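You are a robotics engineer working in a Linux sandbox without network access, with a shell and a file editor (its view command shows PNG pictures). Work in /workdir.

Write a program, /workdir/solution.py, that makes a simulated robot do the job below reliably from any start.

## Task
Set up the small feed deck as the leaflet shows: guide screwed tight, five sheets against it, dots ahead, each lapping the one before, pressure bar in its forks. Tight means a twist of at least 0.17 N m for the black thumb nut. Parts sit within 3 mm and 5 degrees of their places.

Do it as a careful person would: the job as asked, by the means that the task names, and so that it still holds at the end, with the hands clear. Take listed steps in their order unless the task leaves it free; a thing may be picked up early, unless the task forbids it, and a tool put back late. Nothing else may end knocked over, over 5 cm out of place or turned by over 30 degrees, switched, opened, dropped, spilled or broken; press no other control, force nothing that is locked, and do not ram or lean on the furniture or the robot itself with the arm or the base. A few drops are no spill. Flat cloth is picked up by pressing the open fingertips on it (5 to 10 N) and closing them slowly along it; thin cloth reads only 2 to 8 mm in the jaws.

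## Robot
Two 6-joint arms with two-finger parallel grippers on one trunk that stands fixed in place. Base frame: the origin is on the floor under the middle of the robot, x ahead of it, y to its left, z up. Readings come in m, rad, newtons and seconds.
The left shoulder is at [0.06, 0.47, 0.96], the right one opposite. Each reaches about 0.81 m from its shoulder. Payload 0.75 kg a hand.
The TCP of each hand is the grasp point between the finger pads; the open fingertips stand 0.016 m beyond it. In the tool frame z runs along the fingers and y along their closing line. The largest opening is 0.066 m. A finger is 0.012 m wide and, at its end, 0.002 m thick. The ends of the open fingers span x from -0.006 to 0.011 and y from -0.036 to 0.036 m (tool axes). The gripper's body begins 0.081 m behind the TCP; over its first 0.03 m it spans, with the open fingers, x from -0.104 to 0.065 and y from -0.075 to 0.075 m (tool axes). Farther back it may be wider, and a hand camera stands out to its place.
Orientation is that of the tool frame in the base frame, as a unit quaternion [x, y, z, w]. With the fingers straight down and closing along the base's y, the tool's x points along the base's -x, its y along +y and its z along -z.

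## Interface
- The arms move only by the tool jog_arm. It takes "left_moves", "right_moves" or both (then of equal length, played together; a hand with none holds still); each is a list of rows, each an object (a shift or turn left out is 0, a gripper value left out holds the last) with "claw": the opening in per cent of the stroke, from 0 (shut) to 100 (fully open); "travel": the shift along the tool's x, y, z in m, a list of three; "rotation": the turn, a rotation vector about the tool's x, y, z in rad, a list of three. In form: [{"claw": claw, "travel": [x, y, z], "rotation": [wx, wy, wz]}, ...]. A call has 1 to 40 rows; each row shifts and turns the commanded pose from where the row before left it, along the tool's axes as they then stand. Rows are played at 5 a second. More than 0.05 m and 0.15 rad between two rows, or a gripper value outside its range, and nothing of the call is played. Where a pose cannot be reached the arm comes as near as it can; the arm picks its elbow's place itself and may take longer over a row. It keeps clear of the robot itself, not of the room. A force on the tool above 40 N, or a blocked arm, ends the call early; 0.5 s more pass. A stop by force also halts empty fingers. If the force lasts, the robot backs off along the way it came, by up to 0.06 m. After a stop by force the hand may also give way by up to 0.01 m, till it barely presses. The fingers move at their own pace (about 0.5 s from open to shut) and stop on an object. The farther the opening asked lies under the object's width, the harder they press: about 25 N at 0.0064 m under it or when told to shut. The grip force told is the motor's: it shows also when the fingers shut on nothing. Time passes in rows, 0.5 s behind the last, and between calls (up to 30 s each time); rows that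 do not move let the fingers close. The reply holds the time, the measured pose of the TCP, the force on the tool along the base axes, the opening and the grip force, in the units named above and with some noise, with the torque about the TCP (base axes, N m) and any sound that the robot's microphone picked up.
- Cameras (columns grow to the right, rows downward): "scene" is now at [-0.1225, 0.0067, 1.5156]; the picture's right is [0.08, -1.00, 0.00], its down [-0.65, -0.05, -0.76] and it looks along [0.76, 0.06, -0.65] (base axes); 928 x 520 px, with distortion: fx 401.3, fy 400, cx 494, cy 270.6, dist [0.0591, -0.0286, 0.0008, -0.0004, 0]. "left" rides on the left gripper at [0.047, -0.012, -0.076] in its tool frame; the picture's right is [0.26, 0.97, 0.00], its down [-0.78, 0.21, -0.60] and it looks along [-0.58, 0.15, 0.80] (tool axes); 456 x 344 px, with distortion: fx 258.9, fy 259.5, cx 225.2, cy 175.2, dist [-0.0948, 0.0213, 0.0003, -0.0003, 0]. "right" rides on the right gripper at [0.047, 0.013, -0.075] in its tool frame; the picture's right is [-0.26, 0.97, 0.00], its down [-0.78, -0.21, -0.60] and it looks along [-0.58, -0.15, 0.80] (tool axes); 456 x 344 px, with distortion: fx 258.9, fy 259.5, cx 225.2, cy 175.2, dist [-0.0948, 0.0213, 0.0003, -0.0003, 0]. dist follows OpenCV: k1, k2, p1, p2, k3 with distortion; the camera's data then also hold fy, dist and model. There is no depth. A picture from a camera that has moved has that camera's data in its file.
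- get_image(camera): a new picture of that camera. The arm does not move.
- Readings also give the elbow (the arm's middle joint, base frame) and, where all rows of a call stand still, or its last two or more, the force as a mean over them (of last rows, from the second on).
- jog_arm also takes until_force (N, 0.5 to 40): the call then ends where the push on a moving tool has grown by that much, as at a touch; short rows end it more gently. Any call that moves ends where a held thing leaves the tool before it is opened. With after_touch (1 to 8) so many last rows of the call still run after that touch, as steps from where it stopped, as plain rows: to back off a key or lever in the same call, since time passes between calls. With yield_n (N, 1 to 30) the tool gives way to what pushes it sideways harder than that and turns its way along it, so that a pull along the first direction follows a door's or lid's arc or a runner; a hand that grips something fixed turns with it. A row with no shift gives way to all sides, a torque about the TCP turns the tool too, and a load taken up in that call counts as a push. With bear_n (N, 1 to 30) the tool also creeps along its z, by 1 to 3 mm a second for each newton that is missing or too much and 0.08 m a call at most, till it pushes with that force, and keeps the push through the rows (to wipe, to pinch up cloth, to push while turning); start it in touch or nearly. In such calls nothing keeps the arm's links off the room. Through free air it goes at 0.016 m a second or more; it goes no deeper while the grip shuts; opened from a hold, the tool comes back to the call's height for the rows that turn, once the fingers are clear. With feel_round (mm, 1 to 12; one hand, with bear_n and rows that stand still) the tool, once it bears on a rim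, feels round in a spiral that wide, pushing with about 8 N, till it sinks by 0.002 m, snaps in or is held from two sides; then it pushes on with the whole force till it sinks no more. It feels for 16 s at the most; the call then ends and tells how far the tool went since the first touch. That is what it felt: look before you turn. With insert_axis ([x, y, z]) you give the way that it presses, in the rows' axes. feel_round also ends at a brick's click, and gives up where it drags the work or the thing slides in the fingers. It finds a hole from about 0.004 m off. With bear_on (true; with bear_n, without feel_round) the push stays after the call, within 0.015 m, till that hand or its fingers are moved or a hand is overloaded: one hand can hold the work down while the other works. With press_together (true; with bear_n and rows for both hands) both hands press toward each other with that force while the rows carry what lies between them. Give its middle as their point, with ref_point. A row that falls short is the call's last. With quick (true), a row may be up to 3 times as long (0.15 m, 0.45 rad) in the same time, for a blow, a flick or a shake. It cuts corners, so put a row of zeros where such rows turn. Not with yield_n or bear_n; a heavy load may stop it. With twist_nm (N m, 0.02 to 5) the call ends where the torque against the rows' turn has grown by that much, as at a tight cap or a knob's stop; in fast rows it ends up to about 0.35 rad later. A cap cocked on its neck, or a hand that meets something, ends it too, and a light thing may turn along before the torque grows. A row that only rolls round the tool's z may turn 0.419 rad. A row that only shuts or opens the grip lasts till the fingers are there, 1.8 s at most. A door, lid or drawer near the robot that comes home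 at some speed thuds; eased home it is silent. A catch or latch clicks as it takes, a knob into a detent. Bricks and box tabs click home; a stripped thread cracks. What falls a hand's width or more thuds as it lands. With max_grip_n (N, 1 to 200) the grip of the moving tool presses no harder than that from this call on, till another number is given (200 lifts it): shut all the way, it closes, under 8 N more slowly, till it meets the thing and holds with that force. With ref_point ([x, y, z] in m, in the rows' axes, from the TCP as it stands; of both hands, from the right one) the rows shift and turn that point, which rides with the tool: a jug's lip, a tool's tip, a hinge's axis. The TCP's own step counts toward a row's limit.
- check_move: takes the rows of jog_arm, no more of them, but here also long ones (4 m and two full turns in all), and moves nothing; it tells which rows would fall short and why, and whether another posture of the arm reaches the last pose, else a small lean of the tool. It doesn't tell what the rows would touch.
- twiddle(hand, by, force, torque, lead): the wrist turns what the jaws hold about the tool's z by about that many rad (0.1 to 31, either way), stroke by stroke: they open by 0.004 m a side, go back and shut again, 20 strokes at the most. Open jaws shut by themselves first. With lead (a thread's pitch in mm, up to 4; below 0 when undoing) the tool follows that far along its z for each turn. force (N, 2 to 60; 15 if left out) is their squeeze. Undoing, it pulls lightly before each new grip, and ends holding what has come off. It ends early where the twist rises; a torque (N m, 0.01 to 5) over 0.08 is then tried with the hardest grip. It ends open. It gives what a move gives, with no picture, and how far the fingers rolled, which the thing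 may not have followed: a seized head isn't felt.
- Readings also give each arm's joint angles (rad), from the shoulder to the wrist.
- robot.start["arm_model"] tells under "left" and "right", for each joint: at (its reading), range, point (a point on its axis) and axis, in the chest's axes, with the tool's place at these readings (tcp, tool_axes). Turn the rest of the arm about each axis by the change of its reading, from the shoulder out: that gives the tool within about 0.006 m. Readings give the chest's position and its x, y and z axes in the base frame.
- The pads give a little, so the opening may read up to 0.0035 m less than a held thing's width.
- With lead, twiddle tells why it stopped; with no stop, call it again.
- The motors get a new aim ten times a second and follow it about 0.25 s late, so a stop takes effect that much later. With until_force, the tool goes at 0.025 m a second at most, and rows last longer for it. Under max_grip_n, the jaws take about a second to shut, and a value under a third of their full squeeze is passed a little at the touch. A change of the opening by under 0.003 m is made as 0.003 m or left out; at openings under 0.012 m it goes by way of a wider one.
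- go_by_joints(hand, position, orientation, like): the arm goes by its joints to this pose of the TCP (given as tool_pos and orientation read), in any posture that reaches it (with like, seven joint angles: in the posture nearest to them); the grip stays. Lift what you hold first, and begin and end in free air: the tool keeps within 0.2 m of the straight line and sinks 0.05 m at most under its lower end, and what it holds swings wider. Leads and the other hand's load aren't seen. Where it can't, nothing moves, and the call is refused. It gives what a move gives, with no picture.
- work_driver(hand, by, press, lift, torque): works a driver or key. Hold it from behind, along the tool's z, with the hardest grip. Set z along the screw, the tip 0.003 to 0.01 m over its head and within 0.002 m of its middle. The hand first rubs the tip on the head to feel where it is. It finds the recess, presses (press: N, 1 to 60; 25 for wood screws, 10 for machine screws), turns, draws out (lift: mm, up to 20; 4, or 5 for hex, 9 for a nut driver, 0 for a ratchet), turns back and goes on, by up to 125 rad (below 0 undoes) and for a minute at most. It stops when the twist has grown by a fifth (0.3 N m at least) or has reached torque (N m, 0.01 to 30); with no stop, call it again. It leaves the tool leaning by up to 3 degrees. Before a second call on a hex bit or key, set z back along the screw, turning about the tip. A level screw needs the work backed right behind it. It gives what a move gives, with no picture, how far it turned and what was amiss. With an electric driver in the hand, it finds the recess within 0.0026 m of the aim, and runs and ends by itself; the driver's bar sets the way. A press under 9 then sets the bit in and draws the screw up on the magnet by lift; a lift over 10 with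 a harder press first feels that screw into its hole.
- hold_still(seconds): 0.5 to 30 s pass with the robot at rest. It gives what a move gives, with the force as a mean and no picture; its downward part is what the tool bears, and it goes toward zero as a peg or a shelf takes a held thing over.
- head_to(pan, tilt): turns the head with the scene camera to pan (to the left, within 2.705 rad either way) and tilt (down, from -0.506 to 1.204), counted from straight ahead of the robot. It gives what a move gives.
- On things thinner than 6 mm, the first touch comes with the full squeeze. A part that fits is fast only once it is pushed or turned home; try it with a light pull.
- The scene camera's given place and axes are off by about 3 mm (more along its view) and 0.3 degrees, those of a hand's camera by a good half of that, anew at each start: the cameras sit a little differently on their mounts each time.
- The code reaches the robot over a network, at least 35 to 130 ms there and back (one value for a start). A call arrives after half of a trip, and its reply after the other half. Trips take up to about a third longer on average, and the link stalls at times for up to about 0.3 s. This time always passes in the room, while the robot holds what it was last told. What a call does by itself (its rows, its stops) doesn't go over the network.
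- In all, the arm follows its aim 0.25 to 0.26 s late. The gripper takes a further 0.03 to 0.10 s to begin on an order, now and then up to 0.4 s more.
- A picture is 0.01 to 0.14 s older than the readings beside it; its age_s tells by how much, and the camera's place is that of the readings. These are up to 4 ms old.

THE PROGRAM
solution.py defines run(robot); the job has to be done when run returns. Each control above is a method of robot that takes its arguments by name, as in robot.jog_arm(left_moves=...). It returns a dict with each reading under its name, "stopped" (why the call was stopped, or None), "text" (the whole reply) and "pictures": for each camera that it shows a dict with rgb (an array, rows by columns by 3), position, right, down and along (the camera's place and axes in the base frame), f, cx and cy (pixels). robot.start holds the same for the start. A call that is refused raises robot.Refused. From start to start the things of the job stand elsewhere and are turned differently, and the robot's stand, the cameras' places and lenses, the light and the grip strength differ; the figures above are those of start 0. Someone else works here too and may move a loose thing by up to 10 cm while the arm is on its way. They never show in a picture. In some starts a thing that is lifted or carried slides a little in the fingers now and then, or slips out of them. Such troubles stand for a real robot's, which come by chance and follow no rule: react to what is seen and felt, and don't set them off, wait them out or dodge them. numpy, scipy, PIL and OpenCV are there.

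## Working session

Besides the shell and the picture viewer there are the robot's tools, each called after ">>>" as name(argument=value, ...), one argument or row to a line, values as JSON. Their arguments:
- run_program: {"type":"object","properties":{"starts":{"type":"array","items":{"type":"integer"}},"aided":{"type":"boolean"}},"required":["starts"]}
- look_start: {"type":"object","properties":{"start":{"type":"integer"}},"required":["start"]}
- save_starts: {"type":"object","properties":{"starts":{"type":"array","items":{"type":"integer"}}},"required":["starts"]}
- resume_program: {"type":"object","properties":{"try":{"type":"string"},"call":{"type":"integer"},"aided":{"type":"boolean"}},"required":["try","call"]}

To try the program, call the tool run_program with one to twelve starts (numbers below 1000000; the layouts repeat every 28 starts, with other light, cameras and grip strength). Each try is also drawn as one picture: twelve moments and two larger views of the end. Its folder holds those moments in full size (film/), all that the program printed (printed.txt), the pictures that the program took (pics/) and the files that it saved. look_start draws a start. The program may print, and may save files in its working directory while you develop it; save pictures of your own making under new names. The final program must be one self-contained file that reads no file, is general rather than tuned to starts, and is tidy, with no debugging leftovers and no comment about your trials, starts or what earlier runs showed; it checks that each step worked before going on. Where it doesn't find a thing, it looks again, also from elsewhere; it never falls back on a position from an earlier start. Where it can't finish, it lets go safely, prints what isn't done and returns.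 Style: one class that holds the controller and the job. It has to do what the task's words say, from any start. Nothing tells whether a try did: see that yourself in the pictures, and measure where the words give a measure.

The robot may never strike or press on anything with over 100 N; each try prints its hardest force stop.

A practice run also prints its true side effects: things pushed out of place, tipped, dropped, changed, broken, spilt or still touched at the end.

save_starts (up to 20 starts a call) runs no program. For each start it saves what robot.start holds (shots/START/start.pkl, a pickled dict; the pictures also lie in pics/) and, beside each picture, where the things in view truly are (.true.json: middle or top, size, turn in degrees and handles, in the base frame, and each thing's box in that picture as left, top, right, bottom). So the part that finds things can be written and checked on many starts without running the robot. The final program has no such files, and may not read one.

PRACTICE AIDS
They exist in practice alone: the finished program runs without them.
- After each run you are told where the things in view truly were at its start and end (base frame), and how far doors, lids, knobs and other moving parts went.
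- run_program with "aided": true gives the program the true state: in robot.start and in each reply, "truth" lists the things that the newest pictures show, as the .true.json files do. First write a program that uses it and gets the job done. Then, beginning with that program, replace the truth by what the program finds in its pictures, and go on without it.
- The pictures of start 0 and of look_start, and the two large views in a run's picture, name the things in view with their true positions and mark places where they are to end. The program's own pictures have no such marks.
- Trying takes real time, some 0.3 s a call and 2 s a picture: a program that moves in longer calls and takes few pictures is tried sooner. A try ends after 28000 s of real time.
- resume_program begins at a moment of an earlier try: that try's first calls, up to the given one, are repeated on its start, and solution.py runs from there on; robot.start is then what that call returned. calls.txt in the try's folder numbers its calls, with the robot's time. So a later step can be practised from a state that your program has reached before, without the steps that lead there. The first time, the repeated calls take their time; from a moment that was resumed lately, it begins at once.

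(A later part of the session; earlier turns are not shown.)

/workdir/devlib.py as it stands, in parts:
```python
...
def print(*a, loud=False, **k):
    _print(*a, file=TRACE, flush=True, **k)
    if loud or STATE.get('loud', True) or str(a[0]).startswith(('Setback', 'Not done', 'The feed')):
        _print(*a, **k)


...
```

View /workdir/runs/037_start21/film.png

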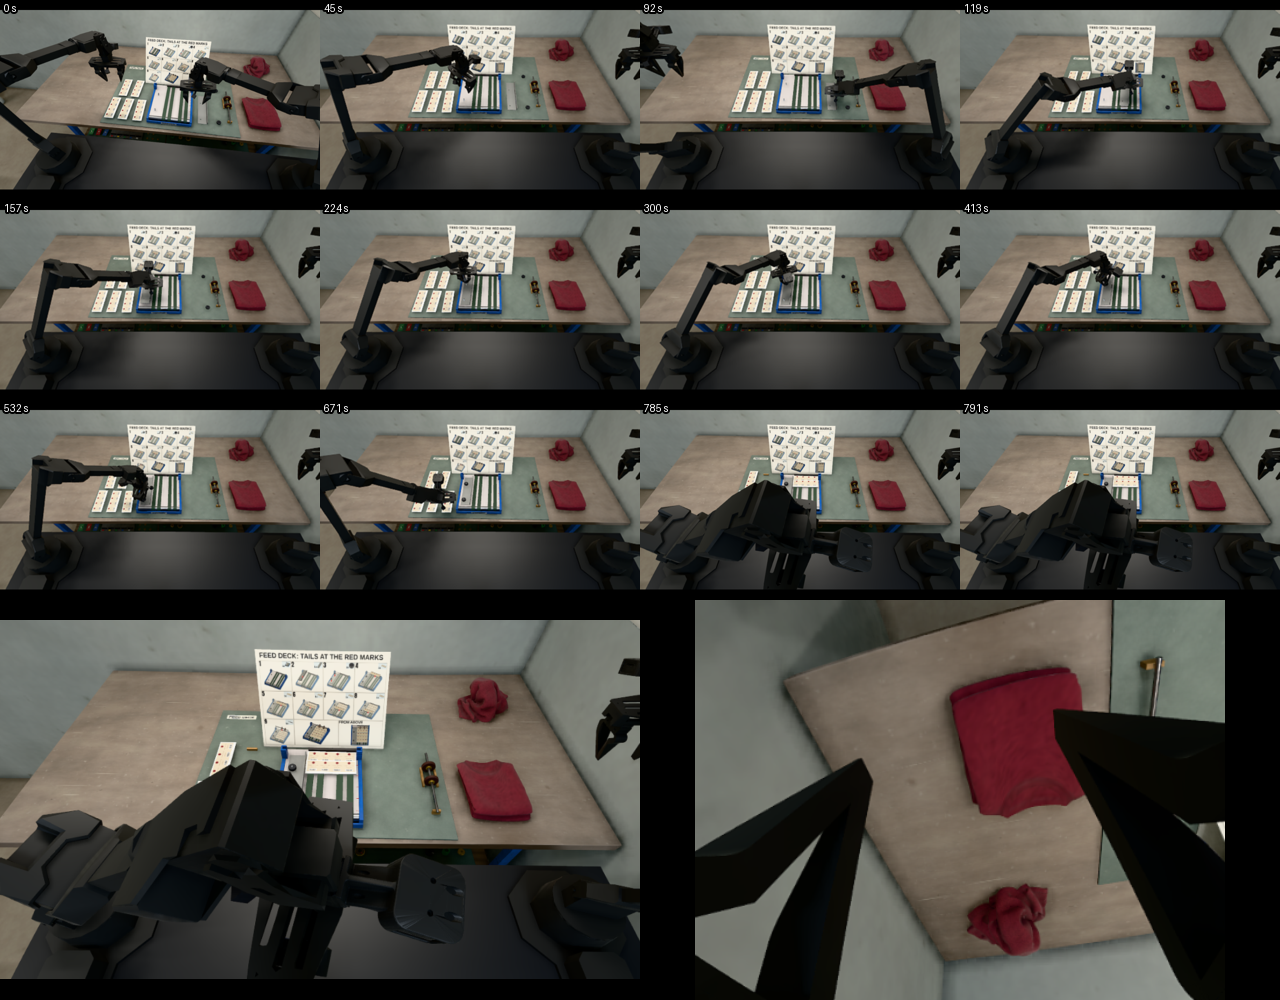

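```bash
cd /workdir && sed -n '/step 2/,/step 3/p' runs/037_start12/trace.txt | grep -v "scene fit" | cut -c1-170 | grep -v "settle True"; echo; sed -n '/step 1/,/step 2/p' runs/037_start16/trace.txt | grep "held\|Setback\|stopped\|inspect\|search\|droop" | cut -c1-150 | sed -n '9,32p'; sed -n '/step 6/,/search/p' runs/037_start16/trace.txt | grep -v "scene fit\|settle True" | cut -c1-170
```

```text
#### step 2 the far nut on its stud
  [74-74] plan right cost 4.3 staged False grip [ -4.21   0.    21.41   0.   138.     0.  ] end [47.4 90.  55.   0.   0.  45. ]
  [74-75] travel 
      pic 15 right fit DECK share 0.00 n 0 rms 9.00 step [0. 0. 0. 0. 0. 0.] sd [2.36 1.03 1.2  0.25 0.36 0.23]
      pic 15 right fit NUT share 0.80 n 109 rms 0.56 step [-3.33  0.28 -0.11 -0.   -0.03 -0.  ] sd [0.29 0.12 0.23 0.19 0.19 1.  ]
      pic 15 right fit NUT share 0.80 n 109 rms 0.56 step [-1.49  0.3  -0.08 -0.01 -0.03 -0.  ] sd [0.29 0.12 0.23 0.19 0.19 1.  ]
  [75-76] inspect nut [ -23.43 -295.07    0.38   -0.01   -0.03  -15.  ] est [ 546.07 -393.02  735.39] true [([0.556, -0.396, 0.743], -51.0, 0)]
      pic 16 right fit NUT share 0.74 n 108 rms 0.53 step [ 1.67 -0.12 -0.58  0.25  0.63  0.  ] sd [0.36 0.15 0.14 0.26 0.23 0.7 ]
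   [89] jog_arm stopped: stopped in row 4 (right hand): the held thing left the tool; the commanded pose is now the measured one
         held 89 nut err [  2.8   0.1 -21.4   0.    1.2 -55.  -14.9] w 0.0 z 21
  [74-89] pick raised the nut slipped out of the fingers
Setback: the nut slipped out of the fingers.
  [89-91] let_go 
  [89-91] recover 
  [91-96] search 
  [96-96] plan right cost 4.3 staged False grip [ -4.21   0.    21.41   0.   138.     0.  ] end [47.4 90.  55.   0.   0.  45. ]
  [96-97] travel 
      pic 18 right fit DECK share 0.00 n 0 rms 9.00 step [0. 0. 0. 0. 0. 0.] sd [2.41 1.08 1.19 0.25 0.37 0.23]
      pic 18 right fit NUT share 0.78 n 118 rms 0.54 step [-2.65  1.62  0.09 -0.04 -0.11 -0.  ] sd [0.3  0.12 0.22 0.19 0.18 1.  ]
      pic 18 right fit NUT share 0.79 n 119 rms 0.55 step [-2.66 -0.22  0.09 -0.04 -0.11 -0.  ] sd [0.3  0.12 0.22 0.19 0.18 1.  ]
  [97-98] inspect nut [ -24.78 -296.79    0.57   -0.03   -0.11  -15.  ] est [ 544.74 -394.76  735.58] true [([0.556, -0.397, 0.743], -55.0, 0)]
      pic 19 right fit NUT share 0.74 n 108 rms 0.52 step [ 2.52  0.33 -0.77  0.21  0.6   0.  ] sd [0.35 0.14 0.13 0.26 0.23 0.7 ]
         held 108 nut err [ -0.8  -2.2   0.8   0.    0.8 -57.  -14.7] w 23.5 z 23
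  [96-108] pick 
         held 109 nut err [ 1.  -0.9 -0.8  0.   0.8  3.  45.4] w 23.5 z 82
  [108-109] travel 
      pic 20 right fit DECK share 0.77 n 195 rms 0.39 step [ 0.13  0.48 -0.44 -0.26 -0.03  0.08] sd [0.25 0.17 0.14 0.11 0.12 0.1 ]
      pic 20 right fit NUT share 0.83 n 90 rms 0.27 step [ 0.87 -0.86 -0.75 -0.38  0.41  0.01] sd [0.33 0.26 0.16 0.26 0.25 0.3 ]
      pic 20 right fit NUT share 0.24 n 20 rms 0.53 step [-18.   -16.18  12.46  -6.27   6.28   0.03] sd [0.26 0.24 0.18 0.33 0.33 0.3 ]
  [109-110] check_hold held [44.49 88.22 81.89 -0.18  1.17 44.77] w 23.5 F [-10.8, -7.6, 0.5]
         held 111 nut err [-0.  -0.5 -0.2  1.   0.2  4.  45.8] w 23.5 z 66
      pic 21 right fit DECK share 0.64 n 141 rms 0.34 step [-0.06  0.02  0.13 -0.09 -0.08 -0.  ] sd [0.21 0.11 0.1  0.1  0.1  0.07]
      pic 21 right fit NUT share 0.81 n 88 rms 0.22 step [ 0.24  0.17 -0.12 -0.04  0.1  -0.  ] sd [0.31 0.24 0.15 0.26 0.25 0.3 ]
      pic 21 right fit NUT share 0.84 n 93 rms 0.44 step [-3.71 -3.01  1.62 -1.13  1.1  -0.  ] sd [0.27 0.21 0.13 0.26 0.26 0.3 ]
  [111-112] check_hold held [47.24 90.18 66.31 -0.1   0.27 45.22] w 23.5 F [-0.2, -0.3, 1.1]
         held 113 nut err [-0.3 -0.5 -0.1  1.   0.6  4.  45.7] w 23.5 z 61
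         held 114 nut err [-0.8 -0.4  0.1  0.   0.6  4.  45.6] w 23.5 z 62
  [112-114] settle False [-0.55 -0.04 -2.06 -0.17  0.61  0.03]
         held 115 nut err [-0.3 -0.6 -0.1  1.   0.2  3.  45.5] w 23.5 z 60
         held 116 nut err [-0.9 -0.3 -0.3  1.   0.3  3.  45.3] w 23.5 z 59
  [114-116] settle False [ 1.38 -0.19  1.36  0.06  0.24 -0.21]
  [112-116] lower held [48.7  89.81 59.35  0.16  0.2  44.79] w 23.5 F [2.6, 2.5, 0.6]
         held 117 nut err [-0.9  0.1  0.5  1.   0.6  3.  45.3] w 23.5 z 49
  [117-119] let_go 
      pic 22 right fit DECK share 0.85 n 276 rms 0.52 step [-0.03 -0.4  -0.4  -0.    0.06 -0.03] sd [0.32 0.18 0.19 0.1  0.11 0.09]
      pic 22 right fit NUT share 0.75 n 113 rms 0.56 step [ 0.09  0.32  0.2   0.11 -0.11  0.  ] sd [0.25 0.21 0.21 0.19 0.19 1.  ]
      pic 22 right fit NUT share 0.75 n 113 rms 0.56 step [-1.72 -1.5   0.19  0.11 -0.11  0.  ] sd [0.25 0.21 0.21 0.19 0.19 1.  ]
  [120-121] inspect nut [45.65 88.51 46.5   0.1  -0.11  0.  ] est [611.45  -8.79 781.51] true [([0.622, -0.01, 0.788], 3.0, 0)]
  [119-121] confirm nut [45.65 88.51 46.5   0.1  -0.11  0.  ] est [611.45  -8.79 781.51] true [([0.622, -0.01, 0.788], 3.0, 0)]
== checkpoint 3 at call 121, t 202
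#### step 3 the far nut tight

         held 72 guide err [ -1.3   0.2  -1.1   1.    0.4 -88.    1.6] w 2.3 z 70
  [72-73] check_hold held [-11.72 -28.25  69.43   0.88   0.66   0.26] w 2.3 F [-1.9, -4.1, 0.6]
         held 74 guide err [ -0.4   0.5  -1.4   1.    0.7 -89.    1.4] w 2.3 z 56
         held 75 guide err [ -0.6   0.7  -1.6   1.    0.6 -88.    1.5] w 2.3 z 58
         held 76 guide err [ -0.5   0.4  -1.    2.    0.7 -88.    2.3] w 2.3 z 54
         held 77 guide err [ -0.5  -0.1  -1.9   1.    0.6 -88.    1.7] w 2.3 z 51
         held 78 guide err [ -0.8  -0.2  -1.9   1.    0.8 -88.    1.6] w 2.3 z 46
         held 79 guide err [ -0.3  -0.2  -1.6   1.    0.8 -88.    1.5] w 2.3 z 44
         held 80 guide err [ -0.3  -0.2  -1.5   1.    0.8 -88.    1.5] w 2.3 z 44
  [73-80] lower held [ -4.43 -29.55  44.01   0.7   -0.41   0.05] w 2.3 F [-1.3, -2.4, 2.3]
  [84-85] inspect guide [ -5.07 -29.88  41.3    0.14   0.01   0.24] est [487.07  20.64 774.95] true [([0.489, 0.021, 0.787], -88.0, 0)]
         held 99 guide err [ -0.7  -0.4   0.1   0.    0.5 -89.    1.8] w 2.3 z 61
         held 100 guide err [  0.3  -0.4  -0.7   1.    0.8 -88.    1.9] w 2.3 z 76
  [100-101] check_hold held [ 5.46 77.25 75.64 -1.23  0.29  0.71] w 2.3 F [0.8, -1.4, 1.7]
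         held 102 guide err [  0.3   0.4  -0.2   1.    0.2 -89.    1.6] w 2.3 z 68
  [102-103] droop -0.45084194261404587
         held 104 guide err [  0.7   0.6  -0.2   1.    0.2 -89.    1.3] w 2.3 z 63
         held 105 guide err [  0.4  -0.    0.4   1.    0.1 -90.    1. ] w 2.3 z 59
         held 106 guide err [  0.1  -0.2  -0.1   0.    0.4 -89.    1.4] w 2.3 z 58
         held 107 guide err [  0.5  -0.2   0.2   1.    0.3 -89.    1.4] w 2.3 z 56
         held 108 guide err [  0.6   0.6   0.7   1.    0.4 -89.    1.5] w 2.3 z 56
         held 109 guide err [  0.4   0.2   0.5   1.    0.4 -89.    1.3] w 2.3 z 55
  [103-109] lower held [ 2.68 77.72 54.97 -0.19 -0.39 -0.14] w 2.3 F [-2.9, 2.0, 2.9]
         held 110 guide err [ -0.2   0.5   0.4   2.    0.6 -90.    1.2] w 2.3 z 54
#### step 6 sheet 1
  [329-329] plan left cost 2.7 staged False grip [-14.9    0.    15.54   0.   140.     0.  ] end [ 99.89 -29.8   47.82   7.85  -7.85 -89.75]
  [329-332] travel 
      pic 38 left fit DECK share 0.68 n 26 rms 0.37 step [ 0.15 -0.43  0.66 -0.1  -0.06 -0.06] sd [0.81 0.56 0.51 0.17 0.19 0.17]
      pic 38 left fit SHEET share 0.98 n 393 rms 0.37 step [-0.41 -1.63  0.47 -0.32  0.3  -0.04] sd [0.3  0.08 0.23 0.46 0.14 0.1 ]
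      pic 38 left fit SHEET share 0.98 n 393 rms 0.37 step [-0.42  0.39  0.48 -0.32  0.3  -0.03] sd [0.3  0.08 0.23 0.46 0.14 0.1 ]
  [332-333] inspect sheet [115.51 248.28  10.01  -0.03   0.09  -2.03] est [600.57 301.76 743.66] true [([0.602, 0.302, 0.746], -1.0, 0)]
      pic 39 left fit SHEET share 0.90 n 350 rms 0.37 step [-0.27  0.33  0.09 -0.01 -0.24 -0.09] sd [0.14 0.06 0.08 0.23 0.06 0.07]
         held 341 sheet err [ 1.5 -1.8 -0.7  0.   0.2 -1.  -0.9] w 53.5 z 32
  [329-341] pick 
         held 342 sheet err [ -0.6  -3.   -0.5   9.    9.1 -89.  -88.6] w 53.5 z 71
  [341-342] travel 
      pic 40 left fit DECK share 0.91 n 97 rms 0.44 step [ 0.05 -0.49  0.22  0.12 -0.    0.  ] sd [0.89 0.35 0.37 0.15 0.12 0.18]
      pic 40 left fit SHEET share 0.84 n 276 rms 0.36 step [-0.8  -2.35 -0.25 -0.07 -0.22 -0.51] sd [0.11 0.21 0.12 0.08 0.34 0.09]
      pic 40 left fit SHEET share 0.84 n 275 rms 0.35 step [-0.79 -2.37 -0.26 -0.08 -0.2  -0.51] sd [0.11 0.21 0.12 0.08 0.33 0.09]
  [342-343] check_hold held [ 97.38 -30.5   71.05   8.03  -6.65 -90.39] w 53.5 F [-10.8, 7.2, 0.9]
         held 344 sheet err [  0.2  -1.2  -0.6  10.   10.4 -88.  -88.2] w 53.5 z 70
         held 345 sheet err [  0.5  -1.3   0.1  10.   10.3 -88.  -88.6] w 53.5 z 69
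  [343-345] settle False [ 1.96  1.63  0.69 -0.29 -0.34 -0.02]
         held 346 sheet err [ -0.2  -1.4  -0.2  10.   10.  -88.  -87.5] w 53.5 z 62
         held 347 sheet err [ -0.3  -1.1  -0.1  10.    9.6 -88.  -88.1] w 53.5 z 58
  [345-347] settle False [-1.25  1.36 -1.97  0.05  0.35  0.49]
         held 348 sheet err [ -0.5  -0.9   0.8  11.   10.3 -89.  -88.4] w 53.5 z 54
  [343-348] lower held [ 99.93 -31.68  53.94   8.15  -8.04 -89.59] w 53.5 F [-0.3, 2.9, 1.8]
      pic 41 left fit DECK share 0.80 n 40 rms 0.45 step [ 0.08  0.43  0.12  0.17 -0.07 -0.  ] sd [0.89 0.33 0.29 0.14 0.12 0.18]
      pic 41 left fit SHEET share 0.82 n 264 rms 0.42 step [-0.    1.75  0.49 -4.06 -0.28 -0.91] sd [0.11 0.13 0.12 0.08 0.44 0.08]
      pic 41 left fit SHEET share 0.80 n 256 rms 0.39 step [-0.01  1.65  0.36 -4.2  -0.22 -0.89] sd [0.1  0.15 0.11 0.08 0.4  0.08]
  [348-349] check_hold held [ 99.88 -31.39  55.34   4.9  -11.41 -90.1 ] w 53.5 F [-0.3, 2.9, 1.8]
         held 350 sheet err [ -0.5  -1.8   0.7  12.   11.2 -88.  -87.8] w 53.5 z 50
         held 351 sheet err [ -0.2  -1.8   0.1  12.   11.3 -88.  -88.2] w 53.5 z 50
  [349-351] settle False [ 0.37  2.22  0.02 -0.81 -1.29  0.38]
  [349-351] lower held [100.75 -30.8   49.61   8.2   -9.48 -89.23] w 53.5 F [-4.7, 5.9, 3.6]
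         held 352 sheet err [ -0.2  -1.6  -0.3  11.   11.2 -89.  -88.6] w 53.5 z 49
         held 353 sheet err [ -0.8  -1.7  -0.1  11.   11.  -89.  -88.6] w 53.5 z 49
         held 354 sheet err [  0.1  -1.7   0.1  11.   10.8 -89.  -88.9] w 53.5 z 49
         held 355 sheet err [ -0.1  -1.5  -0.3  10.   10.4 -88.  -88.4] w 53.5 z 46
         held 356 sheet err [  0.6  -1.8  -0.3  10.   10.5 -89.  -88.9] w 53.5 z 47
         held 357 sheet err [ -0.4  -2.   -0.2  10.   10.2 -89.  -89. ] w 53.5 z 47
         held 358 sheet err [ -0.1  -1.6  -0.2  10.   10.  -88.  -88.7] w 53.5 z 48
         held 359 sheet err [ -0.2  -1.7  -0.    8.    9.9 -88.  -88.5] w 53.5 z 45
  [351-359] settle False [-1.17 -0.93 -3.18 -0.52  0.07  0.07]
  [359-361] let_go 
      pic 42 left fit DECK share 0.91 n 331 rms 0.43 step [-0.08  0.02 -0.37  0.06  0.05 -0.03] sd [0.34 0.32 0.32 0.11 0.11 0.11]
      pic 42 left fit SHEET share 0.98 n 345 rms 0.31 step [-1.33  1.44  0.03 -0.11  0.02  0.28] sd [0.11 0.27 0.29 0.14 0.46 0.1 ]
      pic 42 left fit SHEET share 0.98 n 343 rms 0.30 step [-1.34 -2.35  0.05 -0.11  0.03  0.28] sd [0.11 0.27 0.29 0.14 0.46 0.1 ]
  [362-363] inspect sheet [ 98.91 -32.13  41.13  -0.1   -0.07 -89.72] est [591.07  21.02 774.79] true [([0.592, 0.022, 0.778], -88.0, 0)]
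  [361-363] confirm raised the sheet lies 2.7 mm off its place
Setback: the sheet lies 2.7 mm off its place.
  [363-365] let_go 
  [363-365] recover 
  [365-365] plan inf
Setback: no hand can take the sheet to its place.
  [365-367] let_go 
  [365-367] recover 
  [367-370] search raised the sheet was not found
```

```bash
cd /workdir && sed -n '/step 1/,/step 2/p' runs/037_start16/trace.txt | grep "held\|Setback\|stopped\|inspect\|search\|droop" | cut -c1-150 | sed -n '1,9p'; sed -n '38,52p' runs/037_start16/calls.txt | tr '\n' ';'; echo; sed -n '38,50p' runs/034_start16/calls.txt | tr '\n' ';'; echo;  sed -n '44,48p;70,74p;87,90p' runs/037_start12/calls.txt | tr '\n' ';'; echo; cat > hs.py <<'EOF'
import re,sys,glob,numpy as np
# jumps of the held part relative to the estimate
for d in sorted(glob.glob('runs/%s*'%sys.argv[1])):
    prev=None; out=[]
    for l in open(d+'/trace.txt'):
        m=re.match(r'\s+held (\d+) (\w+) err \[(.*)\] w (\S+) z (\S+)',l)
        if m:
            e=np.array(m[3].split(),float); cur=(int(m[1]),m[2],e)
            if prev and prev[1]==cur[1] and cur[0]-prev[0]==1 and (np.abs(e[:3]-prev[2][:3]).max()>2.6 or abs((e[3]-e[4])-(prev[2][3]-prev[2][4]))>2.6):
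                out.append('%d %s %s z%s w%s'%(cur[0],cur[1],np.r_[e[:3]-prev[2][:3],(e[3]-e[4])-(prev[2][3]-prev[2][4])].round(1),m[5],m[4]))
            prev=cur
    print(d,out)
EOF
python3 hs.py 037
```

```text
  [34-35] inspect guide [  -4.2  -194.51    0.03   -0.01    0.21   -0.03] est [ 492.1  -143.92  733.68] true [([0.493, -0.144, 0.746], -89.0, 0)]
         held 47 guide err [ -0.4   0.3  -1.    2.    1.4 -88.    2.1] w 2.3 z 18
   [48] jog_arm stopped: stopped in row 6 (right hand): the held thing left the tool; the commanded pose is now the measured one
         held 48 guide err [ -1.3 -20.  -99.2   0.    0.8 -88.    1.8] w 0.0 z 99
Setback: the guide slipped out of the fingers.
  [50-55] search 
  [56-57] inspect guide [  -9.14 -213.96    0.26    0.04    0.23    0.02] est [ 487.66 -163.48  733.92] true [([0.489, -0.163, 0.746], -88.0, 0)]
         held 71 guide err [ -1.2   0.3  -1.1   1.    0.7 -88.    1.5] w 2.3 z 25
         held 72 guide err [ -1.3   0.2  -1.1   1.    0.4 -88.    1.6] w 2.3 z 70
38 89.4 s jog_arm;39 90.2 s jog_arm;40 90.9 s jog_arm;41 91.6 s jog_arm;42 91.7 s get_image;43 92.5 s jog_arm;44 93.3 s jog_arm;45 94.0 s jog_arm;46 94.9 s jog_arm;47 96.3 s jog_arm;48 98.5 s jog_arm;49 99.4 s jog_arm;50 101.5 s jog_arm;51 102.3 s jog_arm;52 103.1 s go_by_joints;
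38 87.7 s jog_arm;39 87.7 s get_image;40 88.8 s jog_arm;41 90.1 s jog_arm;42 93.2 s jog_arm;43 93.2 s get_image;44 94.3 s jog_arm;45 95.0 s jog_arm;46 95.8 s jog_arm;47 96.5 s jog_arm;48 97.3 s jog_arm;49 98.2 s jog_arm;50 100.3 s jog_arm;
44 100.3 s jog_arm;45 104.5 s jog_arm;46 104.6 s get_image;47 105.8 s jog_arm;48 105.9 s get_image;70 139.7 s jog_arm;71 140.7 s jog_arm;72 142.8 s jog_arm;73 143.7 s jog_arm;74 143.8 s get_image;87 159.7 s jog_arm;88 160.7 s jog_arm;89 162.8 s jog_arm;90 163.7 s jog_arm;
runs/037_start12 ['57 guide [-0.4  0.  -3.2 -0.2] z55 w2.3']
runs/037_start16 ['48 guide [ -0.9 -20.3 -98.2  -1.4] z99 w0.0', '172 nut [ 0.   0.1  1.6 -3.7] z43 w23.5', '267 nut [-0.2 -0.9  1.9 -3.4] z44 w23.6']
runs/037_start21 []
runs/037_start3 ['78 nut [-3.  -0.4 -1.  -0.3] z87 w23.4', '374 sheet [-0.9  1.8 -3.6  0.4] z79 w53.5', '424 sheet [-0.2  2.8  0.7  0.4] z80 w53.5', '501 sheet [ 1.7 -0.1 -3.2  1.6] z71 w53.5', '534 bar [-1.2 -1.9 -0.5 -9.3] z102 w6.9']
```

```bash
cd /workdir && ls && wc -l core.py shapes.py arm.py kinds.py job1.py job2.py job3.py devlib.py full.py main.py && cat build.sh
```

```text
a1.py
a2.py
arm.py
base.py
build.sh
core.py
dbg.py
devlib.py
e1.py
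e10.py
e11.py
e12.py
e13.py
e14.py
e15.py
e16.py
e17.py
e18.py
e2.py
e3.py
e4.py
e5.py
e6.py
e7.py
e8.py
e9.py
full.py
g1.py
g2.py
hs.py
job1.py
job2.py
job3.py
kinds.py
lg.py
main.py
n1.py
old
p1.py
p2.py
p3.py
pics
runs
shapes.py
shots
show.py
solution.py
start0
truth.py
v
vision.py
zoom.py
  397 core.py
   64 shapes.py
  142 arm.py
   58 kinds.py
  300 job1.py
  212 job2.py
  222 job3.py
  119 devlib.py
  122 full.py
    4 main.py
 1640 total
#!/bin/sh
# usage: build.sh exp.py  (dev build)   |   build.sh (final build)
cd /workdir
cat core.py shapes.py arm.py kinds.py job[0-9].py > vision.py
if [ -n "$1" ]; then cat vision.py devlib.py "$@" > solution.py; else cat vision.py main.py > solution.py; fi
python3 -c "import ast;ast.parse(open('solution.py').read())" && wc -l solution.py
```

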